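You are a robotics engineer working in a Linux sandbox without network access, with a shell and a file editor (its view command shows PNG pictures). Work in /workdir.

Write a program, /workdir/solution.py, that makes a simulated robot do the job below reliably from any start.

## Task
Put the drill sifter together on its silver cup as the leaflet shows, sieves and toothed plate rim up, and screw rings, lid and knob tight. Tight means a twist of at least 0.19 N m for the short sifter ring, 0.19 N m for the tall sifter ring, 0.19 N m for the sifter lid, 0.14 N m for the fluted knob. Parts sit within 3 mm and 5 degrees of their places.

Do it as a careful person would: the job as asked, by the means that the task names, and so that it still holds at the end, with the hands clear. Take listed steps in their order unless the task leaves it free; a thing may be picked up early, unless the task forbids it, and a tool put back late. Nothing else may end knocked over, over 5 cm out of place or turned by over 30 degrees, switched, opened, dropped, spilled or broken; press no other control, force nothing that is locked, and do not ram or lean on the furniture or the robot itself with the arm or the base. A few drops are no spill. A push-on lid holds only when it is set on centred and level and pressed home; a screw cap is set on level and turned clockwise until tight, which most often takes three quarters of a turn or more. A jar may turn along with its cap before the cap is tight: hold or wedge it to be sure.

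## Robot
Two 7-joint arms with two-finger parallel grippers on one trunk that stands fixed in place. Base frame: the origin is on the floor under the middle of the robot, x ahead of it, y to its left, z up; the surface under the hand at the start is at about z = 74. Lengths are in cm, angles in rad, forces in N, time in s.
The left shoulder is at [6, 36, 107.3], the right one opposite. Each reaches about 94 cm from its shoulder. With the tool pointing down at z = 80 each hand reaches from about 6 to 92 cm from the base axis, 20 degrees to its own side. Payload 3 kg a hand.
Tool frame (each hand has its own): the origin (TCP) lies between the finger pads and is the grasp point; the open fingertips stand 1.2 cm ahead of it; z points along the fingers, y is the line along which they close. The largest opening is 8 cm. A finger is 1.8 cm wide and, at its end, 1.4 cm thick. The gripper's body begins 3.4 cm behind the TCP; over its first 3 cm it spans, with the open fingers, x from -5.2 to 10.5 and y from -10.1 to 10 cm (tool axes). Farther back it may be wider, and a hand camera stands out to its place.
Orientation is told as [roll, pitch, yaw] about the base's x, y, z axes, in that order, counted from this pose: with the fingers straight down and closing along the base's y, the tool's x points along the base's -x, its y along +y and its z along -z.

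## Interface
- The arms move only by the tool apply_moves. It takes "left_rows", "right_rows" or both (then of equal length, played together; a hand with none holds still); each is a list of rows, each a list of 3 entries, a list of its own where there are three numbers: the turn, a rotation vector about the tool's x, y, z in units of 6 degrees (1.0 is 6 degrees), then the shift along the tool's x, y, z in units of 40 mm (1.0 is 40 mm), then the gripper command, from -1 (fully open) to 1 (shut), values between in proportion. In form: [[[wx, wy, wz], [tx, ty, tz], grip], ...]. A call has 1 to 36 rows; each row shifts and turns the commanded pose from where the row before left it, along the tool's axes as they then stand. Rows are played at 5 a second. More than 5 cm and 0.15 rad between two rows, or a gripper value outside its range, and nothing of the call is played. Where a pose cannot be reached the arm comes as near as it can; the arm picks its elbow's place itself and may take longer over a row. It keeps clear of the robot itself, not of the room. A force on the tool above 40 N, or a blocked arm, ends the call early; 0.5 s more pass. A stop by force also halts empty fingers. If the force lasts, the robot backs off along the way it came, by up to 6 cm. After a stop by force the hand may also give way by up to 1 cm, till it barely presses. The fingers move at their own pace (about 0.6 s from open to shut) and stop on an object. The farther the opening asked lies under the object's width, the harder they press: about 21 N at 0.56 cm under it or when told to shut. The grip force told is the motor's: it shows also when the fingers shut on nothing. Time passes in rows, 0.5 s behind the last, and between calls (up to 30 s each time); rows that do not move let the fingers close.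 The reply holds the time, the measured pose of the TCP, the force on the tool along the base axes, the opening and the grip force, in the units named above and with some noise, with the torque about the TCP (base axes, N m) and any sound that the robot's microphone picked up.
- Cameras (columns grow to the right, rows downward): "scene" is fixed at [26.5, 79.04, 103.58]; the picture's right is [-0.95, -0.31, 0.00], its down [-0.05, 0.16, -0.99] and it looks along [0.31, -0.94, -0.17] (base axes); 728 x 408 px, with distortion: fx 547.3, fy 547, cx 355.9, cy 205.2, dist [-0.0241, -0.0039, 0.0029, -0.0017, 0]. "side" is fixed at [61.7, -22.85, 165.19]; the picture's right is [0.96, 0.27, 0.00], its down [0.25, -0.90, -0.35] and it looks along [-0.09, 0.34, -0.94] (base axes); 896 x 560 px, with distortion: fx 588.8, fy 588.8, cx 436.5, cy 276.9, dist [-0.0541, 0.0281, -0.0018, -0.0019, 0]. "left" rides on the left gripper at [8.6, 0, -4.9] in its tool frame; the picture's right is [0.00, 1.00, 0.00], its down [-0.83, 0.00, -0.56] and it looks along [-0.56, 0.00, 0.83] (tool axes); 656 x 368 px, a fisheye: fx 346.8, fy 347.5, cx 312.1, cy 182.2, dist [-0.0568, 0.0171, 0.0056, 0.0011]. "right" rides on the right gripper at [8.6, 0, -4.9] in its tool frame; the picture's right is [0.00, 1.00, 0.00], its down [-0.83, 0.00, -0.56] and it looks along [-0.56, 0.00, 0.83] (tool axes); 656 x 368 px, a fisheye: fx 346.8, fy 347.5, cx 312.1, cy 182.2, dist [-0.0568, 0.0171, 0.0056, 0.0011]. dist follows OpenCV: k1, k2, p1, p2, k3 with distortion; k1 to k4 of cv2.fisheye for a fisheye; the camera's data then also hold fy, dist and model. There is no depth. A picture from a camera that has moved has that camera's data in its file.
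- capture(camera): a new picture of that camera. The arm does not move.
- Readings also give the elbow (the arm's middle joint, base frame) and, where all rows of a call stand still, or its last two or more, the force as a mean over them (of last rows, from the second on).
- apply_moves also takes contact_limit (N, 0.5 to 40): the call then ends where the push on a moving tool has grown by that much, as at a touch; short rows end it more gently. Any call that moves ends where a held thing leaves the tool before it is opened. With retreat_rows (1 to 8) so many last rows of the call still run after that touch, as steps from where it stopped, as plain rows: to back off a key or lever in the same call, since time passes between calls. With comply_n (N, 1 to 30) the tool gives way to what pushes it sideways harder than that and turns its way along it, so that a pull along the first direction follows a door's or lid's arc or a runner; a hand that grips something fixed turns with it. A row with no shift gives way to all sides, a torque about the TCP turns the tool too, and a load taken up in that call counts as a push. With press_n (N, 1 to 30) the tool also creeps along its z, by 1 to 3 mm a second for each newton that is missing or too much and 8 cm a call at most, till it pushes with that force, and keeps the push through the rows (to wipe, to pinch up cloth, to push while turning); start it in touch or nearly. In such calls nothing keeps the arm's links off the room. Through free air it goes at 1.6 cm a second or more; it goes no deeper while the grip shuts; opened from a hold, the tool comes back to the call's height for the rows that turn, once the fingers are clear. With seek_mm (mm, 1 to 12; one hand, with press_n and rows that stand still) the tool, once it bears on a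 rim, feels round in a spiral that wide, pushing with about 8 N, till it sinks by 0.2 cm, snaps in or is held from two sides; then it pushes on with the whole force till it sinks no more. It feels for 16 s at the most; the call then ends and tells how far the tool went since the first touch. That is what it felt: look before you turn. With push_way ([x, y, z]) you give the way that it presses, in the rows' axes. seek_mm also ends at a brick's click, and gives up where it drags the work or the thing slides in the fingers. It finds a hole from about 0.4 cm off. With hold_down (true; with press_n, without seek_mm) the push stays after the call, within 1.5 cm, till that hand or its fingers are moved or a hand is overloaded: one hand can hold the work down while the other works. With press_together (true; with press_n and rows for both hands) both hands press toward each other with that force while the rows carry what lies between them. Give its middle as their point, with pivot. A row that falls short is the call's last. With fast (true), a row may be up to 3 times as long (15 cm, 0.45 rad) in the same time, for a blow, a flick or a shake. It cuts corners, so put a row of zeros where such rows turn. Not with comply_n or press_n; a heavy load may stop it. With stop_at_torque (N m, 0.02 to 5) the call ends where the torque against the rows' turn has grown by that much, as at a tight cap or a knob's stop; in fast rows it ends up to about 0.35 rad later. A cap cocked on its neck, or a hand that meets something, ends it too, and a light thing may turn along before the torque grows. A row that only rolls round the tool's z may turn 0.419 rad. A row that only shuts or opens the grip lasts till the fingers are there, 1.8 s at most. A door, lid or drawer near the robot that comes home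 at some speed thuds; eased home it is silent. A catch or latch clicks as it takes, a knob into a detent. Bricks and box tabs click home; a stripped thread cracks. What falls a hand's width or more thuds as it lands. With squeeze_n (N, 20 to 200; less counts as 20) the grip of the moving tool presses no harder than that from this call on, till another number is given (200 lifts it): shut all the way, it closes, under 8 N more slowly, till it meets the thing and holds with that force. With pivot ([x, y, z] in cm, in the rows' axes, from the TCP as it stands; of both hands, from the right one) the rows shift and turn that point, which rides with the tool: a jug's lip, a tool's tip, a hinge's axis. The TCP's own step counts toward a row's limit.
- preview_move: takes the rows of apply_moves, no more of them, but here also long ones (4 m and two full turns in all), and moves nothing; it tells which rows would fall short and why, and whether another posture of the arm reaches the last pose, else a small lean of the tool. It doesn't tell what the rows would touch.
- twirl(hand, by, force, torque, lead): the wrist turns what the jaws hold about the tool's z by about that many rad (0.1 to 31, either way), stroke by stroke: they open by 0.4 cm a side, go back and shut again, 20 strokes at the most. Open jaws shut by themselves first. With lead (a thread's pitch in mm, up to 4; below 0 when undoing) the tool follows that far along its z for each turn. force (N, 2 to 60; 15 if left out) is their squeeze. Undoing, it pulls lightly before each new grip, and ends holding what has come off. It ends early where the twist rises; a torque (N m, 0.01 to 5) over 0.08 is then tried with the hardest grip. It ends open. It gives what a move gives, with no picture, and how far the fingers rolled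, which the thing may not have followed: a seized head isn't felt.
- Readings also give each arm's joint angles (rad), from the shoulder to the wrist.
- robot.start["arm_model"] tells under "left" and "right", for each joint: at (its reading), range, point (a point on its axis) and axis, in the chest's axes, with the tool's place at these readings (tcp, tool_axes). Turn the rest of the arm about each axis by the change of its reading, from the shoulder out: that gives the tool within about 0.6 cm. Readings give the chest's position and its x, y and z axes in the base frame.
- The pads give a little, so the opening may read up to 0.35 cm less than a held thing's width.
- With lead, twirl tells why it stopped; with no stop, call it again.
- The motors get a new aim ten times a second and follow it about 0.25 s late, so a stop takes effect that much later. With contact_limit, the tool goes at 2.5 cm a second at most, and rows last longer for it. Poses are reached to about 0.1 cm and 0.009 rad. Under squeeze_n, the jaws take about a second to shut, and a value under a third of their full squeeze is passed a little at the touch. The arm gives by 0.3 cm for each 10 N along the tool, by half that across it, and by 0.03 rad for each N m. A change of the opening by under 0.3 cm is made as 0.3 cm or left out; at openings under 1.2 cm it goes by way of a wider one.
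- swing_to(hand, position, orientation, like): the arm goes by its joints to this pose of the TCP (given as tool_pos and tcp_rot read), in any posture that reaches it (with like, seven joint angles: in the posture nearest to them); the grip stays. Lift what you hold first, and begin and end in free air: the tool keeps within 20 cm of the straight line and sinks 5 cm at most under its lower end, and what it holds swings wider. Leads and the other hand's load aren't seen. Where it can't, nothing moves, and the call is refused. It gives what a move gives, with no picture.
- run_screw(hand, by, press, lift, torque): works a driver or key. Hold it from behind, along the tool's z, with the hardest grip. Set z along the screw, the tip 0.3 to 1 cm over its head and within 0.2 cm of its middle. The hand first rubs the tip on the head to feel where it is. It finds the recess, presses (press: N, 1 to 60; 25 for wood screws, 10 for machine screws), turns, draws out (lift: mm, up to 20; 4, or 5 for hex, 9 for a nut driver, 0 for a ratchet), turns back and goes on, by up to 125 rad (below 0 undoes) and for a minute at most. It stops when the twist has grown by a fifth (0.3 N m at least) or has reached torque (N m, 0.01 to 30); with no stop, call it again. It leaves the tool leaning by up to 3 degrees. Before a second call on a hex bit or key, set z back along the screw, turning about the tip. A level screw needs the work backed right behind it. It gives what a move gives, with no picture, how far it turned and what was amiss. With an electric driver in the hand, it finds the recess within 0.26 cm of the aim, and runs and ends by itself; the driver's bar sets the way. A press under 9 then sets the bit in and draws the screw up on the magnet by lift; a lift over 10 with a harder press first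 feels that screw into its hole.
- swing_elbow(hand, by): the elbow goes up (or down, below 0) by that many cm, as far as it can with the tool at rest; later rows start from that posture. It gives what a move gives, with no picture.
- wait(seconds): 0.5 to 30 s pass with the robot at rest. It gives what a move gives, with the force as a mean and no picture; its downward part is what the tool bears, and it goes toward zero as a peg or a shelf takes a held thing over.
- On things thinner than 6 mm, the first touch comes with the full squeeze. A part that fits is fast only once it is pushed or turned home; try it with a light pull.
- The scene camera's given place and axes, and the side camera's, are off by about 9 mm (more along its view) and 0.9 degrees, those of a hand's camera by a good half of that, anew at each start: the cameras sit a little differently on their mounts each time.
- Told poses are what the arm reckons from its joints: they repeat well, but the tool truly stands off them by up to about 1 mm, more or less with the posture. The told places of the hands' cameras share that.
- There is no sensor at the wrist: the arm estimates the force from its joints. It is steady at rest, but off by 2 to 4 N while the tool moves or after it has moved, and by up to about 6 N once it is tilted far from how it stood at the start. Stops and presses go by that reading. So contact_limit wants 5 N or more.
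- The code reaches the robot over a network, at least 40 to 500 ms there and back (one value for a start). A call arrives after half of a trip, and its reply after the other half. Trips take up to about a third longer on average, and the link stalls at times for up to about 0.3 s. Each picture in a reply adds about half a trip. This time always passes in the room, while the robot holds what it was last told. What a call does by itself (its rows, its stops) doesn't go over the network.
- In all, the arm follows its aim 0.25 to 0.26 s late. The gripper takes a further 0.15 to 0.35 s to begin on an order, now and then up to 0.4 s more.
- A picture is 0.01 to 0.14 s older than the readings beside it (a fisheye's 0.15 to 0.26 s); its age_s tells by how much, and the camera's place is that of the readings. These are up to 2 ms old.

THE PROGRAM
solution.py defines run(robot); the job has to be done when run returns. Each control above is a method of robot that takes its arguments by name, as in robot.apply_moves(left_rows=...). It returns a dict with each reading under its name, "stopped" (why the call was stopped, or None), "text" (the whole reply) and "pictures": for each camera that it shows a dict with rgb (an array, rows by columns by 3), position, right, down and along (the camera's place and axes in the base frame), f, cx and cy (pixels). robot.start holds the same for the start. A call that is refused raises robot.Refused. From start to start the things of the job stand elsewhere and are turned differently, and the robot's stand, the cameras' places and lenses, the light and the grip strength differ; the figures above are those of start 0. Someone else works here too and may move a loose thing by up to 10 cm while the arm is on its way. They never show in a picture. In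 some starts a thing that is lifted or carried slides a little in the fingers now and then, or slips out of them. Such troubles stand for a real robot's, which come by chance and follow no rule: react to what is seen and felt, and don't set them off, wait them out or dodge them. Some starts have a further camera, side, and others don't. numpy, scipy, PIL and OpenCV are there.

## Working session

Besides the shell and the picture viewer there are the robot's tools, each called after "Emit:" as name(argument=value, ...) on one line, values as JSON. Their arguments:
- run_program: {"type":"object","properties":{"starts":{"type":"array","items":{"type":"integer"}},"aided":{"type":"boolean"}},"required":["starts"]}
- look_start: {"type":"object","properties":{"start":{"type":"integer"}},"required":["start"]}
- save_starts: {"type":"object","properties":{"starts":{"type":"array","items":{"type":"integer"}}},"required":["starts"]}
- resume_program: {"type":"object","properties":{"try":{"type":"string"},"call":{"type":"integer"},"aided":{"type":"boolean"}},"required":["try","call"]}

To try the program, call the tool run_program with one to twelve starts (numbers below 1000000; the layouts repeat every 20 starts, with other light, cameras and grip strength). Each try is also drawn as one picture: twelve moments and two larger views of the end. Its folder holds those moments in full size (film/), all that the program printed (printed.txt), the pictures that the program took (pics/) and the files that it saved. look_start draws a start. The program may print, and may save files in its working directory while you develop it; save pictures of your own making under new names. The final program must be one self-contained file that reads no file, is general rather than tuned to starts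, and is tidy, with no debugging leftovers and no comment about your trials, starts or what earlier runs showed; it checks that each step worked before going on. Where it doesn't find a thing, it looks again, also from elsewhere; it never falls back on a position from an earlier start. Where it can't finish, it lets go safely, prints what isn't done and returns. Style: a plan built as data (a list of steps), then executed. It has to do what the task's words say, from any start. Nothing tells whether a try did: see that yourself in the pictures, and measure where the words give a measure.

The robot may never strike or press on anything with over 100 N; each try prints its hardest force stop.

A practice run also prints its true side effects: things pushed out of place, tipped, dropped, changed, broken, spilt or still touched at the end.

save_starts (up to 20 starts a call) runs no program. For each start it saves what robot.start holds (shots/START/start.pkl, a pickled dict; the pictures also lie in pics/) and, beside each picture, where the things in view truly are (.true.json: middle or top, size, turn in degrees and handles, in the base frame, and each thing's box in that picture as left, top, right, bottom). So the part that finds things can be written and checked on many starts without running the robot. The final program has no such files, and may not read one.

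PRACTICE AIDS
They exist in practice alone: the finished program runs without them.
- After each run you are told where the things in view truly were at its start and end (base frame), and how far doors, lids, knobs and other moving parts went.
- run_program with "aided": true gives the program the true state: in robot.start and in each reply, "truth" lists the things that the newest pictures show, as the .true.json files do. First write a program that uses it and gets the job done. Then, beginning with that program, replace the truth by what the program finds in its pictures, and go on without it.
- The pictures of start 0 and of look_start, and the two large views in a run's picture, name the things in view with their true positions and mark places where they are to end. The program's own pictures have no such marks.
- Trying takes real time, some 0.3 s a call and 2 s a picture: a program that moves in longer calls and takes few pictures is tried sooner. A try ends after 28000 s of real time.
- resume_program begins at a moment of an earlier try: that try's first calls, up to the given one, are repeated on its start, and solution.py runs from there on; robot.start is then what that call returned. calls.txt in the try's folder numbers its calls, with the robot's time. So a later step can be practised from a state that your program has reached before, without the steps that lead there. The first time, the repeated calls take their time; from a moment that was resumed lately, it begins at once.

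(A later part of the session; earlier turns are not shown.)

```bash
cd /workdir/dev && sed -n 1,380p p4_job.py
```

```text
# ---------------------------------------------------------------- the job

LOOK_HEIGHT = 5.0       # over the grip, for a close look
CARRY_HEIGHT = 5.5      # of a carried part over the table: it clears the loose parts
PEEK_HEIGHT = 8.0       # of a carried part over the stack, for the camera to see past it
HOVER = 1.5             # the least gap over the stack
RUN_PUSH, TIGHT_PUSH = 22, 29   # the push holds the cup on the table against the twist
TEST_TWIST = 0.21       # N m: a little over the most that any part has to bear
SLIDE_NOISE = (0.25, np.inf, 0.17, np.inf, 0.08)    # a smaller change of foot or lean is no slide
PECKS = [(0, 0), (0.17, 0), (-0.17, 0), (0, 0.17), (0, -0.17)]
SEARCH_ORDER = (SHORT, LID, COARSE, FINE, PLATE, TALL, CUP, KNOB)   # the least mistakable first
SHARPEST = (PLATE, COARSE, LID, TALL, SHORT, FINE, KNOB)            # the best outline first
VANTAGES = [  # x, y toward the hand's own side, z, pitch
    [(46, 20, 108, 0.33), (50, 20, 108, 0.0), (50, -12, 108, 0.0), (46, -12, 108, 0.33)],
    [(38, 4, 106, 0.35), (55, 4, 105, 0.25), (55, 32, 105, 0.25), (38, 32, 106, 0.35)],
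    [(44, -22, 112, 0.15), (60, -8, 108, 0.35), (62, 18, 108, 0.35)],
]


def in_seat(part):
    """A part as it shows on the stack, where the neck hides the lower part of a disc."""
    radius, _, top = part.outline[0]
    return part if part.thread or part == CUP else replace(part, outline=((radius, 0.3, top),))


def gap_for(part):
    """The opening with which the fingers pass a part."""
    return 2 * part.radius + 1.4


class Room:
    """What is known of the table and the things on it, and where that leaves room for the hands."""

    def __init__(self, robot):
        self.hands = [Hand(robot, 'left'), Hand(robot, 'right')]
        self.hand = self.hands[0]       # the one at work; the other rests
        self.grasp = None
        self.table = None
        self.furniture = []
        self.places = {}                # of the cup and the loose parts
        self.upset = set()              # the loose parts that may not stand upright
        self.examined = set()           # those that were found upright from several sides
        self.built = [CUP]              # the stack, from the bottom up
        self.tight = set()
        self.rise = 0.0                 # of the topmost screwed part over its tight height

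    @property
    def idle(self):
        return self.hands[self.hand is self.hands[0]]

    @property
    def site(self):
        return self.places[CUP][:2]

    def stack_top(self, built=None):
        top = (built or self.built)[-1]
        return TABLE + top.seat + top.height

    def landmark(self, part=CUP):
        """The shape by which a part is found, and the height of its foot; the stack is found by its top."""
        if part != CUP:
            return part, TABLE
        top = LID if self.built[-1] == KNOB else self.built[-1]
        return in_seat(top), TABLE + top.seat + (self.rise if top.thread and top not in self.tight else 0)

    def hold(self, part):
        """The height at which a part is gripped; the stack hangs by its topmost ring."""
        if part != CUP:
            return part.hold
        return max(ring.seat + ring.hold for ring in self.built if ring.radius == CUP.radius)

    def loose(self):
        return [part for part in self.places if part not in self.built]

    def things(self, without=None, site=None, built=None):
        """The parts as posts: as they stand, or as they would with another site or a taller stack."""
        built, posts = built or self.built, []
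        for part in self.loose():
            x, y, z = self.places[part]
            if part != without and part not in built:
                posts.append((x, y, part.radius + 1, z + 2 * part.radius) if part in self.upset
                             else (x, y, part.radius, z + part.height))
        if CUP in self.places and without != CUP:
            posts.append((*(self.site if site is None else site[:2]), CUP.radius, self.stack_top(built)))
        return posts

    def posts(self, without=None, site=None, built=None):
        return self.furniture + self.things(without, site, built)

    def on_table(self, place):
        """How far a place lies inside the table's edge."""
        return cv2.pointPolygonTest(self.table, (float(place[0]), float(place[1])), True)

    def table_grid(self, step, margin):
        grid = np.mgrid[24:90:step, -44:50:step].reshape(2, -1).T
        grid = grid[distance(grid[:, None], self.furniture).min(1) > 2]
        return np.array([(*spot, TABLE) for spot in grid if self.on_table(spot) > margin])

    def open_spots(self, part, near):
        """Spots for a part, the best first: apart from the rest, in both hands' reach and near by."""
        spots, posts = self.table_grid(2, 6), np.array(self.posts(part))
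        spacing = np.minimum(distance(spots[:, None], posts).min(1), 13)
        strain = sum(hand.strain(spots) for hand in self.hands)
        return spots[np.argsort(0.5 * strain + 0.08 * distance(spots, near) - spacing)]

    def routes(self, start, goal):
        """Ways from one pose to another, the most wanted first."""
        def level(of, z):
            return raised(of, max(z - of[2], 0))

        length, depth = distance(start, goal), self.grasp.depth if self.grasp else FINGERTIP
        routes = [[start, goal]] if length < 3 and np.linalg.norm((goal - start)[3:]) < 0.3 else []
        if self.grasp and length > 3:
            low, climb = max(TABLE + CARRY_HEIGHT + depth, min(start[2], goal[2])), max(1 - 14 / length, 0.2)
            across, things = unit(np.cross(UP, (goal - start)[:3])), np.reshape(self.things(self.grasp.part), (-1, 4))
            carries = []
            for aside in (0, -4, 4, -8, 8, -12, 12):
                vias = [start + (goal - start) * share + pose(across * aside, 0) for share in (0.2, climb)]
                route = [start, level(start, low), *(raised(via, low - via[2]) for via in vias), level(goal, low), goal]
                overhead = np.maximum(7 - distance(along_route(route[1:])[:, None], things), 0).sum()
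                if aside == 0 or all(self.on_table(via) > 6 and self.hand.reaches(via) for via in vias):
                    carries.append((overhead + 0.5 * abs(aside), route))
            routes += [route for _, route in sorted(carries, key=lambda carry: carry[0])]
        for z in self.stack_top() + HOVER + depth + np.array([0, 4, 9, 16]):
            up, over = level(start, z), level(goal, z)
            back = (min(start[0], goal[0]) - 10, (start[1] + goal[1]) / 2, z)
            routes.append([start, up, over, goal])
            routes.append([start, up, pose(back, start[3]), pose(back, goal[3]), over, goal])
        return routes

    def travel(self, goal):
        """Take the hand, with what it holds, to a pose by a way that is clear."""
        hand, grasp = self.hand, self.grasp
        posts = self.posts(grasp and grasp.part)
        opening = 2 * grasp.part.radius if grasp else hand.opening
        routes = self.routes(hand.aim, goal)
        wanted = min(1.0, clearance([hand.aim, goal], opening, posts, grasp).min() - 0.05)
        gaps = [min(clearance(along_route(route), opening, posts, grasp).min(), wanted) for route in routes]
        hand.move(*routes[int(np.argmax(gaps))][1:], step=3.5 if grasp else 4.5)

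    def upright_grip(self, part, site, built=None):
        """The room, hand and yaw with which a part is best taken and brought to the site."""
        place, posts = self.places[part], self.posts(part, site, built)
        choices = [(-np.inf, -9.0, None, 0.0)]
        for hand in self.hands:
            if hand.reaches(place) and hand.reaches(site):
                yaws = np.linspace(*hand.yaws(place), 53)
                rooms = clearance([pose(place + UP * self.hold(part), yaw) for yaw in yaws], gap_for(part), posts)
                best = np.argmax(np.minimum(rooms, 2.0) - 0.3 * np.abs(yaws - hand.bearing(site)))
                strain = max(hand.strain(place), hand.strain(site))
                appeal = min(rooms[best], 1.5) + 0.4 * (hand is self.hand) - 0.1 * strain
                choices.append((appeal, rooms[best], hand, yaws[best]))
        return max(choices, key=lambda choice: choice[0])[1:]

    def leaning_grip(self, part, lie):
        """The room, hand and pose with which a part is best gripped as it lies, to stand it up."""
        axis = lie.axis if lie.axis[2] > -0.6 else -lie.axis
        back = max((part.hold - part.height / 2) * abs(axis[2]), 0.3)
        choices = [(-np.inf, -9.0, None, None)]
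        for hand in (hand for hand in self.hands if hand.reaches(lie.middle)):
            grips = np.array([drawn_back(pitched(lie.middle, yaw, pitch), back)
                              for yaw in np.linspace(*hand.yaws(lie.middle), 53)
                              for pitch in np.linspace(-0.45, 0.45, 7)])
            x, y, z = (axis @ frame(grips)).T
            tilt = np.arctan2(x, z)
            rooms = clearance(grips, gap_for(part), self.posts(part))
            appeal = (4 * np.minimum(rooms, 0.8) - 2 * np.abs(tilt + np.clip(-tilt, *PITCHES)) - 0.5 * np.abs(tilt)
                      - 20 * np.maximum(np.abs(y) - 0.06, 0) - 2 * np.linalg.norm(grips[:, 4:], axis=1) ** 2
                      - 0.05 * np.abs(grips[:, 3] - hand.bearing(lie.middle)) + 0.1 * (hand is self.hand)
                      - 0.1 * hand.strain(lie.middle))
            best = np.argmax(appeal)
            choices.append((appeal[best], rooms[best], hand, grips[best]))
        return max(choices, key=lambda choice: choice[0])[1:]

    def resting_pose(self, spots):
        """The pose that stands what is held on one of these spots, as upright as the table allows."""
        hand, grasp = self.hand, self.grasp
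        tilt = np.arctan2(grasp.axis[0], grasp.axis[2])
        wanted = -tilt if abs(tilt) < 2.2 else np.pi * np.sign(tilt) - tilt
        pitch = next((pitch for pitch in np.linspace(np.clip(wanted, *PITCHES), 0, 12)
                      if clearance(grasp.resting(UP * TABLE, 0, pitch), 8, [])[0] > 0.5), 0)
        poses = []
        for spot in [spot for spot in spots if hand.reaches(spot)][:30]:
            if abs(pitch) > 0.3:        # the wrist leans best across the arm
                yaws = hand.bearing(spot) - hand.sign * np.pi / 2 + np.array([0, 0.3, -0.3])
            else:
                yaws = sorted(np.linspace(*hand.yaws(spot), 27), key=lambda yaw: abs(yaw - hand.aim[3]))
            poses += [grasp.resting(spot, yaw, pitch) for yaw in yaws]
        rooms = clearance(poses, gap_for(grasp.part), self.posts(grasp.part), table=False)
        return poses[int(np.argmax(np.minimum(rooms, 1.5)))]

    def lack_at(self, site, ahead):
        """By how much the room falls short with the stack at this site, now or also for the parts ahead."""
        spin = [pose((*site[:2], self.stack_top() + FINGERTIP), yaw) for yaw in np.linspace(-np.pi, np.pi, 32)]
        rooms = [clearance(spin, 7, self.posts(CUP)).min(), self.on_table(site) - 3.5,
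                 1 - 0.12 * min(hand.strain(site) for hand in self.hands)]
        rooms += [self.upright_grip(PARTS[i], site, PARTS[:i])[0] for i in range(len(self.built), len(PARTS))
                  if ahead and PARTS[i] in self.places]
        return np.maximum((1.0 if ahead else 0.4) - np.array(rooms), 0).sum()


class Eyes(Room):
    """Finding things with the hands' cameras."""

    def use(self, hand):
        """Give the work to this hand."""
        if hand is not self.hand:
            self.travel(self.hand.rest)
            self.hand = hand
        if not hand.calibrated:
            self.calibrate()

    def reach_for(self, place):
        """Give the work to a hand that reaches this place well."""
        self.use(min(self.hands, key=lambda hand: (not hand.reaches(place), hand.strain(place) - (hand is self.hand))))

    def spot_parts(self, views):
        """The places of the stack and of the loose parts that these views show standing upright."""
        low, high = np.maximum(self.table.min(0) - 2, -44), self.table.max(0) + 2
        places, posts = {}, []
        for part in (part for part in SEARCH_ORDER if part not in self.built[1:]):
            shape, z = self.landmark(part)
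            found = [view.find(shape, z, (low + high) / 2, (high - low) / 2, posts) for view in views]
            found = [(seen.match - 0.004 * distance(seen.foot, view.origin), *seen.foot[:2])
                     for seen, view in zip(found, views) if seen and self.on_table(seen.foot) > -1.5]
            if found:
                places[part] = np.array([*max(found)[1:], TABLE])
                posts.append((*places[part][:2], part.radius, z + shape.height))
        return places

    def look_over(self):
        """Look over the table, from more sides where something is missing; tells whether the stack shows."""
        views, places = [], {}
        wanted = [CUP] + [part for part in PARTS[len(self.built):] if part not in self.upset or part not in self.places]
        for vantages in VANTAGES:
            for x, y, z, pitch in vantages:
                self.travel(pitched((x, y * self.hand.sign, z), 0, pitch))
                views.append(self.hand.look())
            if not self.furniture:
                self.table, leaflet = find_table(views), find_leaflet(views)
                if self.table is None or leaflet is None:
                    continue
                cabinet = [(x, self.table[:, 1].max() + 9, 2.0, TABLE + 8) for x in range(20, 100, 2)]
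                self.furniture = cabinet + leaflet_posts(leaflet)
            places = self.spot_parts(views)
            if all(part in places for part in wanted):
                break
        if not self.furniture:
            raise Trouble('the table and the leaflet were not found')
        self.places.update(places)
        for part in (part for part in wanted[1:] if part not in places):
            self.upset.add(part)
            self.places[part] = find_blob(views, part, self.table_grid(0.6, 0), self.posts(part))
        return CUP in places

    def pictures_round(self, foot):
        """Pictures of a place from as many sides as there is room for, and the yaws they span."""
        hand, posts, poses = self.hand, self.posts(), []
        low, high = hand.yaws(foot)
        for turn, aside, height in ((0, 0, 16), (-1.2, 0, 8), (0, -5, 8), (0, 5, 8), (1.2, 0, 8)):
            wanted = np.clip(hand.bearing(foot) / 2 + turn, low, high)
            options = [pose(foot + about_z(yaw) @ (-back, aside, height + lift), yaw)
                       for lift, back in ((0, 0), (3, 0), (7, 0), (5, 4), (9, 8), (13, 0))
                       for yaw in np.linspace(wanted, wanted - turn * 0.5, 4)]
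            poses += [p for p in options if hand.reaches(p) and clearance(p, 8, posts)[0] > 1.5][:1]
        pictures = []
        for goal in poses:
            self.travel(goal)
            pictures.append(hand.picture())
        return pictures, np.ptp([p[3] for p in poses] or [0])

    def calibrate(self):
        """Find how the hand's camera sits, from pictures of one part taken round about it."""
        hand = self.hand
        parts = [part for part in SHARPEST if part in self.loose() and part not in self.upset]
        parts = [part for part in parts if hand.reaches(self.places[part])]
        for part in sorted(parts, key=lambda part: self.cramped(self.places[part])):
            pictures, span = self.pictures_round(self.places[part])
            if len(pictures) >= 4 and span > 1.3:
                mount, misfit = solve_mount(pictures, part, self.places[part])
                if misfit < 0.06:
                    hand.mount, hand.calibrated = mount, True
                    return
        raise Trouble(f'the {hand.side} camera could not be calibrated')

    def cramped(self, place):
        """Whether the leaflet keeps the hand from turning over this place."""
        return clearance([pose(place + UP * 11, yaw) for yaw in (-1, 0, 1)], 8, self.furniture).min() < 1.5

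    def examine(self, part):
        """Find how a part lies, whichever way that is."""
        for _ in range(3):
            near = self.places[part]
            self.reach_for(near)
            views = [View(picture, self.hand.mount) for picture in self.pictures_round(near)[0]]
            if len(views) < 2:
                break
            spots = self.table_grid(0.5, 0)
            self.places[part] = find_blob(views, part, spots[distance(spots, near) < 15], self.posts(part))
            if distance(self.places[part], near) < 3.5:
                lie = find_lie(views, part, self.places[part] + UP * part.height / 2)
                if lie:
                    return lie
                break
        del self.places[part]
        raise Trouble(f'the {part.name} is not where it was')

    def look_at_stack(self, pose_over):
        """Find the stack exactly, from the pose that is wanted over it; gives the last view."""
        shape, z = self.landmark()
        for _ in range(4):
            self.travel(pose_over(self.site))
            view, near = self.hand.look(), self.site
            seen = view.find(shape, z, near, (13, 13), self.things(CUP) if shape == CUP else ())
            if not seen:
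                break
            self.places[CUP] = np.array([*seen.foot[:2], TABLE])
            if distance(seen.foot, near) < 1.2:
                return view
            if not self.hand.reaches(self.site) or self.lack_at(self.site, ahead=False) > 1:
                break
        raise Trouble('the stack is not where it was')

    def look_at_grasp(self, view):
        """How far the part has slid and tipped in the fingers from where it is believed to be."""
        now, grasp = self.hand.measured(), self.grasp
        free = (0, 0.2, 0.5, 0, 0) if grasp.part == KNOB else (0.5, 0.2, 0.5, 0, 0.15)  # the pads hide its sides
        seen = fit([view.in_frame(now[:3], frame(now))], grasp.part, grasp.foot + grasp.bias[:3], free,
                   grasp.lean + grasp.bias[3:], gate=0.6)
        return np.r_[seen.foot - grasp.foot, seen.lean - grasp.lean] - grasp.bias

    def follow_slide(self, view):
        """Allow for a slide of the part in the fingers."""
        grasp = self.grasp
        if not self.hand.holds(grasp.part):
            raise Trouble(f'the {grasp.part.name} has slipped')
        change = self.look_at_grasp(view)
        slid = np.abs(change) > SLIDE_NOISE
        slid[0] |= slid[4]
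        grasp.foot, grasp.lean = grasp.foot + (change * slid)[:3], grasp.lean + (change * slid)[3:]


class Handling(Eyes):
    """Taking things, standing them up and putting them down."""

    def close_fingers(self, part, grip, foot, lean):
        """Go down to the grip and shut the fingers on a part that has this foot and lean."""
        hand = self.hand
        if hand.lower(grip, limit=8 + 10 * np.linalg.norm(grip[4:])):
            raise Trouble(f'something is in the way to the {part.name}')
        hand.grip(0)
        if not hand.holds(part):
            hand.grip(gap_for(part))
            raise Trouble(f'the {part.name} could not be gripped')
        now = hand.measured()
        axis = leaning(lean)[:, 2] @ frame(now)
        self.grasp = Grasp(part, (foot - now[:3]) @ frame(now) * (1, 0, 1), np.array([0, np.arctan2(*axis[::2])]))

    def take(self, part, site):
        """Grip a part that stands upright, with a hand that can bring it to the site."""
        for _ in range(4):
            room, hand, yaw = self.upright_grip(part, site)
            if room < 0.3:
                self.shift(part, Lie(self.places[part] + UP * part.height / 2, UP))
                continue
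            self.use(hand)
            hand.opening = gap_for(part)
            shape, z = self.landmark(part)
            near = self.places[part]
            self.travel(pose(near + UP * (self.hold(part) + LOOK_HEIGHT), yaw))
            view = hand.look()
            seen = view.find(shape, z, near[:2], (13, 13), self.things(part) if shape in (CUP, KNOB) else ())
            if not seen:
                raise Trouble(f'the {part.name} is not where it was')
            self.places[part] = foot = np.array([*seen.foot[:2], TABLE])
            if distance(foot, near) < 1.5:
                if part != CUP and part not in self.examined and not looks_upright(view, part, seen):
                    self.upset.add(part)
```

```bash
cd /workdir/dev && sed -n 381,710p p4_job.py
```

```text
                    raise Trouble(f'the {part.name} may not stand upright')
                self.close_fingers(part, pose(foot + UP * self.hold(part), yaw), foot, (0, 0))
                return
        raise Trouble(f'there is no room to take the {part.name}')

    def gauge_grasp(self):
        """Note how the part shows in the fingers, and so where the camera sees their middle."""
        hand, grasp = self.hand, self.grasp
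        grasp.bias = self.look_at_grasp(hand.look())
        if grasp.part != KNOB or not hand.middles:
            hand.middles.append(np.clip(grasp.bias[1], -0.25, 0.25))
        grasp.foot[1] = np.median(hand.middles)
        grasp.bias[1] -= grasp.foot[1]

    def release(self):
        """Open the fingers, and note the part where they leave it."""
        hand, grasp = self.hand, self.grasp
        now = hand.measured()
        self.places[grasp.part] = now[:3] + frame(now) @ grasp.middle - UP * grasp.part.height / 2
        self.grasp = None
        hand.grip(gap_for(grasp.part))

    def set_down(self, spots):
        """Put what is held on the first of these spots that has room."""
        hand, part = self.hand, self.grasp.part
        goal = self.resting_pose(spots)
        self.travel(raised(goal, max(CARRY_HEIGHT, hand.aim[2] - goal[2])))
        before = np.inf
        while goal[2] + 1.2 < hand.aim[2] < before - 0.4:       # an early touch has to come twice
            before = hand.aim[2]
            hand.lower(raised(goal, 0.8), feel=1.4, limit=8 + 6 * np.linalg.norm(goal[4:]))
        self.release()
        if part != CUP and hand.aim[2] > goal[2] + 3:           # the stack has hung on its thread
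            self.places[CUP][:2] = self.places[part][:2]
        else:
            self.places[part][2] = TABLE
        hand.move(drawn_back(hand.aim, LOOK_HEIGHT))

    def turn_over(self):
        """Pass a part that is held upside down to the other hand, which faces this one."""
        giver, taker, part = self.hand, self.idle, self.grasp.part
        middle = np.array([max(48, self.table[:, 0].min() + 9), 0, 102])

        def beside(hand):
            return pose(middle + (0, 12 * hand.sign, 0), -np.pi / 4)

        def facing(hand):
            return drawn_back(pose(middle, -np.pi / 4, (-hand.sign * np.pi / 2, 0)), part.hold - part.height / 2)

        self.travel(beside(giver))
        giver.move(facing(giver))
        try:
            taker.opening = 8.0
            taker.move(drawn_back(facing(taker), 8))
            if not taker.lower(facing(taker), limit=14):
                taker.grip(0)
            if not taker.holds(part):
                raise Trouble(f'the {part.name} could not be passed on')
            self.hand, self.grasp = taker, Grasp(part, -UP * part.hold, np.zeros(2))
        finally:
            self.idle.grip(8.0)
            self.idle.move(drawn_back(self.idle.aim, 8), self.idle.rest)
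            self.hand.move(beside(self.hand))

    def shift(self, part, lie):
        """Grip a part as it lies, and stand it on an open spot, as upright as one move can."""
        room, hand, grip = self.leaning_grip(part, lie)
        if room < 0.05 or self.hold(part) != part.hold:
            self.clear_round(part)
            return
        self.use(hand)
        hand.opening = gap_for(part)
        self.travel(drawn_back(grip, LOOK_HEIGHT))
        foot, lean = lie.middle - lie.axis * part.height / 2, lean_of(lie.axis)
        shape, z = self.landmark(part)
        seen = fit([hand.look()], shape, foot + UP * (z - TABLE), (1, 1, 0.05, 0, 0), lean, gate=0.9)
        if seen.cover < 0.4 or distance(seen.foot, foot) > 1.8:
            raise Trouble(f'the {part.name} is not where it was')
        offset = (seen.foot - foot) * (1, 1, 0)
        self.close_fingers(part, grip + pose(offset, 0), foot + offset, lean)
        hand.move(drawn_back(hand.aim, 3))
        if self.grasp.axis[2] < -0.95:
            self.turn_over()
        self.set_down(self.open_spots(part, lie.middle))

    def clear_round(self, part):
        """Give the fingers room at a part, by moving a neighbour."""
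        for other in sorted(self.places, key=lambda other: distance(self.places[other], self.places[part])):
            place = self.places[other]
            if other != part and other not in self.upset and 2 < distance(place, self.places[part]) < 13:
                spots = self.open_spots(other, place)
                if self.upright_grip(other, spots[0])[0] >= 0.3:
                    self.take(other, spots[0])
                    self.set_down(spots)
                    return
        raise Trouble(f'there is no room to take the {part.name}')

    def stand_up(self, part):
        """See to it that a part stands upright; tells whether it does so in its seat on the stack."""
        for _ in range(6):
            if part not in self.upset:
                return False
            lie = self.examine(part)
            self.places[part] = foot = lie.middle - UP * part.height / 2
            tilt, height = np.linalg.norm(lean_of(lie.axis)), foot[2] - TABLE
            play = 1.3 if part.thread else 0.5
            alone = all(distance(foot, self.places[other]) > 2 for other in self.loose() if other != part)
            if tilt < 0.1 and height < 0.5:
                foot[2] = TABLE
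                self.upset.remove(part)
                self.examined.add(part)
            elif alone and tilt < (0.2 if part.thread else 0.1) and -0.5 < height - part.seat < play:
                return True
            else:
                self.shift(part, lie)
        raise Trouble(f'the {part.name} could not be stood up')

    def make_room(self, ahead):
        """Move the stack if that gives room that is lacking."""
        lack = self.lack_at(self.site, ahead)
        if lack == 0:
            return
        spots = [spot for spot in self.open_spots(CUP, self.site)
                 if any(hand.reaches(spot) and hand.reaches(self.site) for hand in self.hands)][:80]
        lacks = [self.lack_at(spot, ahead=True) for spot in spots]
        if spots and self.lack_at(spots[np.argmin(lacks)], ahead) < lack - 0.15:
            self.take(CUP, spots[np.argmin(lacks)])
            self.set_down([spots[np.argmin(lacks)]])

    def let_go(self):
        """After a trouble: lift the hand, and put down what it still holds."""
        hand, part = self.hand, self.grasp and self.grasp.part
        hand.rows, hand.aim = [], hand.measured()
        hand.add(drawn_back(hand.aim, 4), step=1.5)
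        hand.play(guarded=False)
        if part and part != CUP:
            self.upset.add(part)
        if part and hand.holds(part):
            self.set_down(self.open_spots(part, hand.aim))
        elif part:
            self.release()
            over_stack = part != CUP and distance(self.places[part], self.site) < 7
            self.places[part][2] = self.stack_top() if over_stack else TABLE


class Job(Handling):
    """The steps of the plan."""

    def __init__(self, robot):
        super().__init__(robot)
        self.turned = {}                # how far each part was turned since it was set on

    def is_done(self, action, part):
        if action == 'survey':
            return CUP in self.places and all(hand.calibrated for hand in self.hands)
        return part in (self.tight if action == 'screw_tight' else self.built)

    def survey(self, _):
        """Find the table, the leaflet and the parts, and how the hands' cameras sit."""
        self.idle.move(self.idle.rest)
        if not self.look_over():
            raise Trouble('the cup was not found')
        self.use(self.hand)
        self.use(self.idle)

    def seat(self, part):
        """Fetch a part and let it go in its seat on the stack.

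        A ring or the lid is let go just over its thread: held, it would jerk the stack as the
        thread takes, and toss the disc under it.
        """
        self.make_room(ahead=len(self.built) == 1)
        self.take(part, self.site)
        self.gauge_grasp()
        hand, top = self.hand, self.stack_top()
        bottom = TABLE + part.seat + (THREAD_DEPTH if part.thread else 0)
        over_disc = self.built[-1].outline == DISC

        def over(site, z):
            return self.grasp.upright((*site, z), hand.bearing(self.site))

        def height():
            now = hand.measured()
            return (now[:3] + frame(now) @ self.grasp.foot)[2] - bottom

        for _ in range(2):
            self.follow_slide(self.look_at_stack(lambda site: over(site, top + PEEK_HEIGHT)))
            hand.lower(over(self.site, top + HOVER))
            for offset in PECKS if over_disc else PECKS[:1]:
                site = self.site + about_z(hand.bearing(self.site))[:2, :2] @ offset
                hand.add(over(site, top + 0.5), step=0.5)
                touched = hand.lower(over(site, top + 0.2), top + 0.2 - bottom + (-0.35 if over_disc else 0.5), limit=6)
                if touched and not over_disc and height() > 0.15:
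                    hand.add_rest(3)
                    hand.play(press_n=6, seek_mm=4)
                if (touched or over_disc) and height() < (0.58 if part.thread else 0.15):
                    self.release()
                    self.turned[part] = 0.0
                    return
                hand.lift(over(site, top + 0.5)[2])
        raise Trouble(f'the {part.name} does not go into its seat')

    def sits(self, part):
        """Whether the part that was just let go sits level on the stack."""
        hand, z = self.hand, TABLE + part.seat + (THREAD_DEPTH if part.thread else 0)
        hand.move(raised(hand.aim, LOOK_HEIGHT))
        view = hand.look()
        level = fit([view], in_seat(part), (*self.places[part][:2], z), (1, 1, 0.02, 0, 0), gate=0.9)
        self.places[part][:2] = level.foot[:2]
        if part == KNOB:        # its shadow blurs its lean
            return level.cover > 0.6 and distance(level.foot, self.site) < 0.6
        seen = fit([view], in_seat(part), level.foot, (0.5, 0.5, 0.3, 0.1, 0.1))
        return seen.cover > 0.55 and abs(seen.foot[2] - z) < 0.5 and np.linalg.norm(seen.lean) < 0.12

    def put_on(self, part):
        """Lay a disc into the neck of the stack, or set a part on the start of its thread."""
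        if not self.stand_up(part):
            self.seat(part)
            if not self.sits(part):
                self.upset.add(part)
                if not self.stand_up(part):
                    raise Trouble(f'the {part.name} did not stay in its seat')
        self.places[CUP][:2] = self.places.pop(part)[:2]
        self.upset.discard(part)
        self.built.append(part)
        if part.thread:
            self.rise = THREAD_DEPTH * max(1 - self.turned.setdefault(part, 0.0) / part.thread.length, 0)

    def screw_tight(self, part):
        """Run the topmost part down its thread, wring it, and try that it resists."""
        if self.turned[part] > TURN:        # only then does the stack hang on it
            self.make_room(ahead=False)
        self.reach_for(self.site)
        for _ in range(12):
            left = part.thread.length - self.turned[part]
            if left > 0.5:
                self.stroke(part, RUN_PUSH, min(left, 2 * ROLL_SPAN), stop_at_torque=0.25)
        wrung = False
        for _ in range(16):
            resists = self.stroke(part, TIGHT_PUSH, 1.0, stop_at_torque=TEST_TWIST) < 0.5
            resists = resists and 'torque' in self.hand.stop
            if resists and wrung:
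                break
            wrung = resists and self.stroke(part, TIGHT_PUSH, 1.0) > 0.8
        else:
            raise Trouble(f'the {part.name} does not get tight')
        if self.rise > 0.2:
            raise Trouble(f'the {part.name} jams before it is down')
        self.tight.add(part)

    def stroke(self, part, push, angle, **options):
        """Press the fingertips on the part and turn clockwise; gives how far they turned."""
        hand, thread = self.hand, part.thread
        face = TABLE + part.seat + self.rise + thread.face + FINGERTIP
        low, high = hand.yaws(self.site)
        yaw = np.clip(hand.bearing(self.site) + angle / 2, low + angle, high)
        if distance(hand.aim, self.site) < 1.5 and hand.aim[2] > face + 2:
            hand.opening = thread.spread
            hand.add_roll(yaw)
            hand.play()
        self.look_at_stack(lambda site: pose((*site, face + 2.5), yaw))
        if hand.opening != thread.spread:
            hand.grip(thread.spread)
        hand.add(pose((*self.site, face + 0.5), yaw), step=0.5)
        hand.add(raised(hand.aim, -0.5 - 0.02 * push), step=0.3)
        aim = hand.aim
        if not hand.play(contact_limit=push):
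            hand.aim = aim
        inward = unit(hand.shoulder - self.site) * SPREAD * push
        hand.add(hand.aim + pose((*inward, 0), 0), step=SPREAD * push / 2)
        hand.add_roll(yaw - angle, 0.3 if push == RUN_PUSH else 0.1)
        sunk = face - hand.press(push, **options)
        turned = yaw - hand.aim[3]
        hand.lift(face + 2.5)
        hand.play()
        if abs(sunk) > 0.6:
            self.doubt_top()
            raise Trouble(f'the {part.name} is not on its thread')
        self.rise -= sunk
        self.turned[part] += turned
        return turned

    def doubt_top(self):
        """Count the topmost part as loose again, so that it is examined before the job goes on."""
        part = self.built.pop()
        self.places[part] = self.places[CUP] + UP * part.seat
        self.upset.add(part)

    def recover(self):
        """After a trouble: let go, and look how things stand now."""
        self.let_go()
        if self.furniture and not self.look_over() and len(self.built) > 1:
            covered = self.upset & set(PARTS[len(self.built):][:1])
            if self.built[-1] not in self.tight and not covered:
                self.doubt_top()


def run(robot):
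    job = Job(robot)
    troubles = collections.Counter()
    undone, troubled = PLAN, False
    while undone and troubles[undone[0]] < TRIES:
        action, part = step = undone[0]
        try:
            if troubled:
                job.recover()
            else:
                getattr(job, action)(part)
            troubled = False
        except (Trouble, robot.Refused) as trouble:
            print(f'{action}: {trouble}')
            troubles[step] += 1
            troubled = True
        undone = [step for step in PLAN if not job.is_done(*step)]
    try:
        job.let_go()
        job.travel(job.hand.rest)
    except (Trouble, robot.Refused) as trouble:
        print(f'withdraw: {trouble}')
    for action, part in undone:
        print('not done:', action, part.name if part else '')
```

```bash
cd /workdir/dev && cat wrap.py && cat d.py && cat show.sh ed.py
```

```text
# ======================================================== development wrapper
import pickle as _pk, sys as _sys, traceback as _tb
_N = {'cup':'sifter cup','fine sieve':'fine sieve','short ring':'short sifter ring','coarse sieve':'coarse sieve','tall ring':'tall sifter ring','toothed plate':'toothed plate','lid':'sifter lid','knob':'fluted knob'}
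class _Robot:
    def __init__(s, robot):
        s.robot=robot; s.start=robot.start; s.Refused=robot.Refused; s.T={}; s.log=[]; s.n=0; s.time=0; s.job=None; s.q=None; s.note(robot.start); s.last=robot.start
    def note(s, r):
        for t in r.get('truth') or []:
            o=s.T.get(t['name']); s.T[t['name']]=t
            held=s.job and s.job.grasp and _N[s.job.grasp.part.name]==t['name']
            if held and 'time' in r:
                h=s.job.hand; keep=h.reading; h.reading=r; now=h.measured(); h.reading=keep
                q=np.r_[(np.array(t['centre'])-now[:3])@frame(now),t['tilt']/15]
                if s.q is not None and s.q[0]==t['name'] and np.abs(q-s.q[1]).max()>.22: print(f"   ^ call {s.n} {s.where()[-2:]}: {t['name']} in hand {_f(s.q[1])} -> {_f(q)}")
                s.q=(t['name'],q)
            if o and not held and not (s.job and s.job.grasp and s.job.grasp.part==CUP) and np.linalg.norm(np.subtract(o['centre'],t['centre']))>1.2: print(f"   ~ call {s.n}: {t['name']} {o['centre']} -> {t['centre']} tilt {t['tilt']}")
    def where(s): return [f.name for f in _tb.extract_stack() if f.name not in('wrapped','where','capture','apply_moves','<module>','run','_inner','play','finish','look','picture')][-3:]
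    def apply_moves(s, **k):
        s.n+=1; r=s.robot.apply_moves(**k); s.time=r['time']; s.note(r); s.last=r
        s.log.append(dict(n=s.n,kind='move',at=s.where(),r={a:b for a,b in r.items() if a not in('text','truth')},T=dict(s.T),aim=s.job and s.job.hand.aim.copy(),side=s.job and s.job.hand.side))
        odd=[l for l in r['text'].split('\n') if 'sound' in l or 'reach' in l or 'short' in l]
        if odd or r['stopped'] and 'contact_limit' not in k and 'stop_at_torque' not in k: print(f'   ! call {s.n} {s.where()}',r['stopped'],odd)
        return r
    def capture(s, **k):
        s.n+=1; r=s.robot.capture(**k); s.note(r); j=s.job
        p=dict(r['pictures'][k['camera']]); p['rgb']=cv2.imencode('.png',p['rgb'])[1]
        s.log.append(dict(n=s.n,kind='pic',at=s.where(),pic=p,T=dict(s.T),mount=j.hand.mount.copy(),side=j.hand.side,tool=j.hand.measured(),built=[q.name for q in j.built],site=j.places.get(CUP,np.zeros(3)).copy(),
            grasp=j.grasp and (j.grasp.part.name,j.grasp.foot.copy(),j.grasp.lean.copy(),j.grasp.bias.copy())))
        return r
    def __getattr__(s, a): return getattr(s.robot, a)
_R=None
def _f(v,k=2): return np.round(np.asarray(v,float),k).tolist()
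def _t(p):
    t=_R.T.get(_N[p.name]); return f"{p.name[:6]}{t['centre'][:2]} z{t['foot_top_z'][0]} t{t['tilt']} y{t['yaw']:.0f}" if t else ''
def _rel(a,b):
    return round((_R.T[_N[a.name]]['yaw']-_R.T[_N[b.name]]['yaw']+180)%360-180) if _R.T else 0
_UNDER={SHORT:CUP,TALL:SHORT,LID:TALL,KNOB:LID}; _REL0={}
def _hook(name,after,cls=None):
    cls=cls or next(c for c in Job.__mro__ if name in c.__dict__)
    f=getattr(cls,name)
    def wrapped(*a,**k):
        r=f(*a,**k)
        try: after(r,*a,**k)
        except Exception as e: print('hook',name,repr(e))
        return r
    setattr(cls,name,wrapped)
def _p(tag,*a): print(f'[{_R.n} t{_R.time:.0f}] {tag}',*a)
def _seat(r,j,p,*a):
    if p in _UNDER: _REL0[p]=_rel(p,_UNDER[p])
    _p('seat',j.hand.side,'est',_f(j.places[p]),_t(p),_t(CUP),'under',_t(j.built[-1]))
def _slack(p): return f"{p.name[:4]}{(_rel(p,_UNDER[p])-_REL0[p]+180)%360-180:+d}" if p in _REL0 else ''
def _e(j,p): return f"e{distance(j.places[p],_R.T[_N[p.name]]['centre']):.1f}" if _N[p.name] in _R.T else ''
_hook('look_over',lambda r,j,*a:_p('survey',r,*[f"{p.name[:5]}{_f(j.places[p][:2],1)}"+_e(j,p)+'U'*(p in j.upset) for p in j.places]))
_hook('calibrate',lambda r,j:_p('cal',j.hand.side,_f(j.hand.mount[:3]),_f(np.degrees(j.hand.mount[3:]))))
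_hook('close_fingers',lambda r,j,p,g,f,l:_p('grip',j.hand.side,p.name,_f(f),_t(p),'w',j.hand.read('width'),'lean',_f(j.grasp.lean[1]),'pitch',_f(np.linalg.norm(g[4:]))))
_hook('look_at_grasp',lambda r,j,v:(np.linalg.norm(r[:3])>.15 or abs(r[4])>.07) and j.grasp.bias.any() and _p('  slide',_f(r),_t(j.grasp.part)))
_hook('release',lambda r,j:'seat' not in _R.where() and _p('release',_R.where()[-2:],_f(j.hand.aim)))
_hook('examine',lambda r,j,p:_p('examined',p.name,_f(r.middle),_f(r.axis),_R.T.get(_N[p.name],{}).get('centre'),_t(p)))
_hook('shift',lambda r,j,p,l:_p('shifted',_f(j.places[p]),_t(p)))
_hook('turn_over',lambda r,j:_p('turned over'))
_hook('clear_round',lambda r,j,p:_p('cleared round',p.name))
_hook('doubt_top',lambda r,j:_p('doubt top'))
_hook('seat',_seat)
_hook('sits',lambda r,j,p:_p('sits',r,_f(j.places[p][:2]),_t(p)))
def _lower(r,h,g,*a,**k):
    j=_R.job
    if 'seat' in _R.where()[-2:] and j.grasp and 'limit' in k and _R.T:
        a,b=_R.T[_N[j.grasp.part.name]],_R.T[_N['cup']]; d=np.subtract(a['centre'],b['centre'])@frame(h.aim); now=h.measured()
        _p('  peck',r,'off',_f(d[:2],1),'z',a['foot_top_z'][0],'t',a['tilt'],b['tilt'],'est',round((now[:3]+frame(now)@j.grasp.foot)[2],2))
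_hook('lower',_lower,Hand)
_hook('stroke',lambda r,j,p,push,a,**k:_p(f'  s{push}',f'a{a:.1f} r{r:.2f} h{j.rise:.2f} turned{j.turned[p]:.1f}',_slack(p),*(('e',_f(np.subtract(_R.T[_N['cup']]['centre'][:2],j.site),1),'cupyaw',_R.T[_N['cup']]['yaw']) if _R.T else ()),k.get('stop_at_torque',''),j.hand.stop and ('T' if 'torque' in j.hand.stop else j.hand.stop[:40])))
_hook('put_on',lambda r,j,p:_p('PUT',_t(p),'site',_f(j.site),_t(CUP)))
_hook('screw_tight',lambda r,j,p:_p('DONE',_t(p),*map(_slack,_REL0),'site',_f(j.site),_t(CUP)))
_init=Job.__init__
def _newinit(j,robot): _init(j,robot); _R.job=j
Job.__init__=_newinit
_inner=run
def run(robot):
    global _R
    _R=_Robot(robot)
    import io,contextlib
    out=io.StringIO()
    with contextlib.redirect_stdout(out):
        try: _inner(_R)
        except Exception: print(_tb.format_exc())
        print('END',*map(_slack,_REL0),[p.name[:5] for p in _R.job.built])
    open('dev.txt','w').write(out.getvalue()); _pk.dump(_R.log,open('dev.pkl','wb'))
    print(out.getvalue().strip().split('\n')[-1],'troubles',len([l for l in out.getvalue().split('\n') if l.startswith(('put_on','screw_t','survey','withdr'))]))
import sys,time,glob,pickle; sys.path.insert(0,'/workdir/dev')
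import numpy as np, cv2
from main import *
from data import sheet
NAME={CUP:'sifter cup',FINE:'fine sieve',SHORT:'short sifter ring',COARSE:'coarse sieve',TALL:'tall sifter ring',PLATE:'toothed plate',LID:'sifter lid',KNOB:'fluted knob'}
P={p.name:p for p in PARTS}
def load(pat):
    for d in sorted(glob.glob('/workdir/runs/'+pat)):
        try: L=pickle.load(open(d+'/dev.pkl','rb'))
        except Exception: continue
        yield d.split('/')[-1],L
def pic(e):
    p=dict(e['pic']); p['rgb']=cv2.imdecode(p['rgb'],1); return p
def view(e): return View(pic(e),e['mount'])
def truth(e,p):
    t=e['T'][NAME[p]]; return np.array([*t['centre'][:2],t['foot_top_z'][0]])
def overlay(v,p,s,half=40,zoom=4,txt=''):
    c=v.pixels(s.foot+UP*p.height/2)
    gx,gy=np.meshgrid((np.arange(2*half*zoom)+.5)/zoom-half+c[0],(np.arange(2*half*zoom)+.5)/zoom-half+c[1])
    px=np.dstack([gx,gy]); im=np.clip(sample(v.rgb,px)*300,0,255).astype(np.uint8)
    o=(v.outside(p,s.foot,s.lean,v.rays(px.reshape(-1,2))).reshape(gx.shape)<0).astype(np.uint8)
    im[o>cv2.erode(o,None)]=255
    for q in v.border(p.colour)[0]:
        u=((q-c+half)*zoom-.5).round().astype(int)
        if 0<=u[0]<im.shape[1] and 0<=u[1]<im.shape[0]: im[u[1],u[0]]=(0,255,255) if p.colour not in('teal','green') else (255,0,0)
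    cv2.putText(im,f'{s.cover:.2f} {txt}',(5,15),0,.5,(255,255,255)); return im
#!/bin/bash
# show.sh RUN [regex to drop]
for d in /workdir/runs/$1*; do echo "== ${d##*_}"; grep -v "survey\| cal \|${2:-zzzz}" $d/dev.txt | cut -c1-${W:-170} | head -${N:-200}; done
def sub(f,a,b):
    s=open(f).read(); assert s.count(a)==1,(f,a,s.count(a)); open(f,'w').write(s.replace(a,b))
h,v,m,j='p1_head.py','p2_vision.py','p3_move.py','p4_job.py'
```

```bash
cd /workdir/dev && for f in u23 u26 u27 u28 u29 u30 u31; do echo "#### $f"; cat $f.py; done; ls /workdir/runs | awk -F_ '{print $1}' | uniq -c | tail -12
```

```text
#### u23
from d import *
def pairs(pats):
    for pat in pats:
        for name,L in load(pat):
            first=None
            for e in L:
                if e['kind']!='pic' or not e['grasp']: continue
                if 'gauge_grasp' in e['at'] or e['at'][-1]=='take' or 'close_fingers' in e['at']: first=e
                elif 'look_at_stack' in e['at'] and first and first['grasp'][0]==e['grasp'][0] and first['side']==e['side']:
                    yield name,P[e['grasp'][0]],first,e; first=None
def inhand(e): now=e['tool']; return view(e).in_frame(now[:3],frame(now))
def rel(e,p): now=e['tool']; t=e['T'][NAME[p]]; return np.r_[(np.array(t['centre'])-now[:3])@frame(now),t['tilt']]
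if __name__=='__main__':
    ims=[]
    for name,p,a,b in pairs(['031_start54']):
        va,vb=inhand(a),inhand(b); foot=np.array(a['grasp'][1],float)
        s=fit([va],p,foot,(.5,.2,.5,0,.15),gate=.6); t=fit([vb],p,s.foot,(.5,.2,.5,0,.15),s.lean,gate=.6)
        print(p.name,a['side'],(s.foot-foot).round(2),s.lean.round(2),(t.foot-s.foot).round(2),(t.lean-s.lean).round(2),(rel(b,p)-rel(a,p)).round(2))
        if p in(FINE,SHORT,COARSE): ims+=[overlay(va,p,s,half=110,zoom=2),overlay(vb,p,t,half=110,zoom=2)]
    sheet(ims[::2]+ims[1::2],'a',3)
#### u26
from u23 import *
import collections
np.set_printoptions(suppress=True,linewidth=200)
R=collections.defaultdict(list)
for name,L in load('03[01]_*'):
    for i,e in enumerate(L):
        if e['kind']=='pic' and e['grasp'] and 'look_at_stack' in e['at'] and L[i+1]['at'][-2:]==['seat','lower']:
            p=P[e['grasp'][0]]; top=P[e['built'][-1]]; now=e['tool']; F=frame(now); v=view(e); foot=np.array(e['grasp'][1],float)
            z=74+top.seat; tt=e['T'][NAME[top]]
            s=v.find(in_seat(top),z,tt['centre'][:2],(13,13))
            site_err=((s.foot-np.array(tt['centre']))@F)[:2]
            tr=rel(e,p); grasp_err=foot[:2]-tr[:2]
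            vb=inhand(e); f0=foot*(1,0,1)
            zo=fit([vb],p,f0,(0,.2,.5,0,0),gate=.6); xo=fit([vb],p,f0,(.5,.2,0,0,0),gate=.6)
            R[p.name].append(np.r_[site_err,grasp_err,site_err-grasp_err,zo.foot[1]-tr[1],xo.foot[0]-tr[0],site_err[0]-(xo.foot[0]-tr[0]),site_err[1]-(zo.foot[1]-tr[1]),zo.foot[2]-(tr[2]-p.height/2)])
print('site xy | grasp xy | net xy | inhand y, x | net with inhand x y | z-only err')
for k,a in R.items():
    a=np.array(a); print(f'{k:14}',len(a),np.median(a,0).round(2),'\n',' '*13,'sd',a.std(0).round(2))
#### u27
from u23 import *
import collections
np.set_printoptions(suppress=True,linewidth=200)
R=collections.defaultdict(list)
for name,L in list(load('02[35]_*'))+list(load('03[01]_*')):
    for i,e in enumerate(L):
        if e['kind']=='pic' and e['grasp'] and 'look_at_stack' in e['at'] and L[i+1]['at'][-2:]==['seat','lower']:
            p=P[e['grasp'][0]]; top=P[e['built'][-1]]; now=e['tool']; F=frame(now); v=view(e); foot=np.array(e['grasp'][1],float)
            z=74+top.seat; tt=e['T'][NAME[top]]
            if tt['tilt']>1: continue
            tr=rel(e,p); ge=foot[:2]-tr[:2]
            if top.outline==DISC: shapes={lo:replace(top,outline=((2.186,lo,1.075),)) for lo in(0,.1,.2,.3,.45)}
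            elif top==CUP: shapes={d:replace(top,outline=((2.73,3.36-d,3.4),(2.42,3.4,4.12))) for d in(-.1,0,.1,.2,.35)}
            elif top==LID: shapes={d:replace(top,outline=((2.75,d,1.845),)) for d in(0.01,.1,.2,.3)}
            else: shapes={0:top}
            for k,sh in shapes.items():
                s=fit([v],sh,(*tt['centre'][:2],z),(1,1,.02,0,0))
                R[top.name,k].append(np.r_[((s.foot-np.array(tt['centre']))@F)[:2]-ge,s.cover])
for k,a in R.items():
    a=np.array(a); print(k,len(a),np.median(a,0).round(2),a.mean(0).round(2),'sd',a.std(0).round(2))
#### u28
from u23 import *
import collections
np.set_printoptions(suppress=True,linewidth=200)
R=collections.defaultdict(list); S=[]
for name,L in list(load('03[01]_*')):
    last=None
    for i,e in enumerate(L):
        if e['kind']=='pic' and 'sits' in e['at']: last=e
        if e['kind']=='pic' and e['grasp'] and 'look_at_stack' in e['at'] and L[i+1]['at'][-2:]==['seat','lower']:
            p=P[e['grasp'][0]]; top=P[e['built'][-1]]; now=e['tool']; F=frame(now); v=view(e); foot=np.array(e['grasp'][1],float)
            z=74+top.seat; tt=e['T'][NAME[top]]
            if tt['tilt']>1: continue
            tr=rel(e,p); ge=foot[:2]-tr[:2]
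            s=fit([v],top,(*tt['centre'][:2],z),(1,1,.02,0,0)); net=((s.foot-np.array(tt['centre']))@F)[:2]-ge
            R[name,e['side']].append(net[0])
            if top.outline==DISC and last and last['side']==e['side']:
                t2=last['T'][NAME[top]]; s2=fit([view(last)],top,(*t2['centre'][:2],z),(1,1,.02,0,0))
                S.append(np.r_[net,((s2.foot-np.array(t2['centre']))@F)[:2]-ge])
for k,a in R.items():
    if len(a)>3: print(k,np.round(a,2))
S=np.array(S); print(len(S),S.mean(0).round(3),S.std(0).round(3),((S[:,:2]+S[:,2:])/2).std(0).round(3))
#### u29
from u23 import *
ims=[]
for name,L in list(load('03[01]_*')):
    for i,e in enumerate(L):
        if e['kind']=='pic' and e['grasp'] and 'look_at_stack' in e['at'] and L[i+1]['at'][-2:]==['seat','lower']:
            p=P[e['grasp'][0]]; top=P[e['built'][-1]]; now=e['tool']; F=frame(now); v=view(e); foot=np.array(e['grasp'][1],float)
            z=74+top.seat; tt=e['T'][NAME[top]]
            if tt['tilt']>1: continue
            tr=rel(e,p); ge=foot[:2]-tr[:2]
            s=fit([v],top,(*tt['centre'][:2],z),(1,1,.02,0,0)); se=((s.foot-np.array(tt['centre']))@F)[:2]; net=se-ge
            if abs(net[0])>.175:
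                print(name,p.name,'site',se.round(2),'grasp',ge.round(2),'px',v.pixels(s.foot).round(),e['mount'].round(3),e['pic']['age_s'] if 'age_s' in e['pic'] else '')
                ims.append(overlay(v,top,s,half=80,zoom=2,txt=f'{net[0]:.2f}'))
sheet(ims,'a',4)
#### u30
from u23 import *
np.set_printoptions(suppress=True,linewidth=200)
S=[];N=[]
for name,L in list(load('03[01]_*')):
    for i,e in enumerate(L):
        if e['kind']=='pic' and e['grasp'] and 'look_at_stack' in e['at'] and L[i+1]['at'][-2:]==['seat','lower'] and L[i-2]['kind']=='pic':
            p=P[e['grasp'][0]]; top=P[e['built'][-1]]; now=e['tool']; F=frame(now); v=view(e); foot=np.array(e['grasp'][1],float)
            z=74+top.seat; tt=e['T'][NAME[top]]
            if tt['tilt']>1: continue
            tr=rel(e,p); ge=foot[:2]-tr[:2]
            s=fit([v],top,(*tt['centre'][:2],z),(1,1,.02,0,0)); se=((s.foot-np.array(tt['centre']))@F)[:2]; net=se-ge
            pc=e['pic']; cam=np.array(pc['position']); ax=np.array([pc['right'],pc['down'],pc['along']])
            T=F@FINGERS_DOWN; told=now[:3]+T@np.array([8.6,0,-4.9])
            way=unit(((now-L[i-2]['tool'])[:3]*(1,1,0))@F)[:2]
            zt=tr[2]-p.height/2-foot[2]
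            S.append(np.r_[net,(cam-told)@F,way,pc['age_s'],zt,(ax@F)[2,0],now[3]-L[i-2]['tool'][3],np.linalg.norm(now[4:]),distance(now,(6,36 if e['side']=='left' else -36))]); N.append((name,p.name))
S=np.array(S); print(S.mean(0).round(3)); print(S.std(0).round(3))
print(np.corrcoef(S.T)[:2].round(2))
#### u31
from u23 import *
np.set_printoptions(suppress=True,linewidth=200)
for name,L in list(load('031_start5[34]')):
    for i,e in enumerate(L):
        if e['kind']=='pic' and e['side']=='right' and e['n']>40 and e['n']<230 and 'stroke' not in e['at']:
            now=e['tool']; F=frame(now); pc=e['pic']; cam=np.array(pc['position']); T=F@FINGERS_DOWN; told=now[:3]+T@np.array([8.6,0,-4.9])
            print(name[4:],e['n'],e['at'][-2:],((cam-told)@F).round(2),pc['age_s'],(now-L[i-1]['aim'])[:3].round(2) if L[i-1]['kind']=='move' else '')
      6 020
      3 021
      8 022
      6 023
      4 024
     12 025
      1 026
      1 027
      5 028
      5 029
      8 030
     12 031
```

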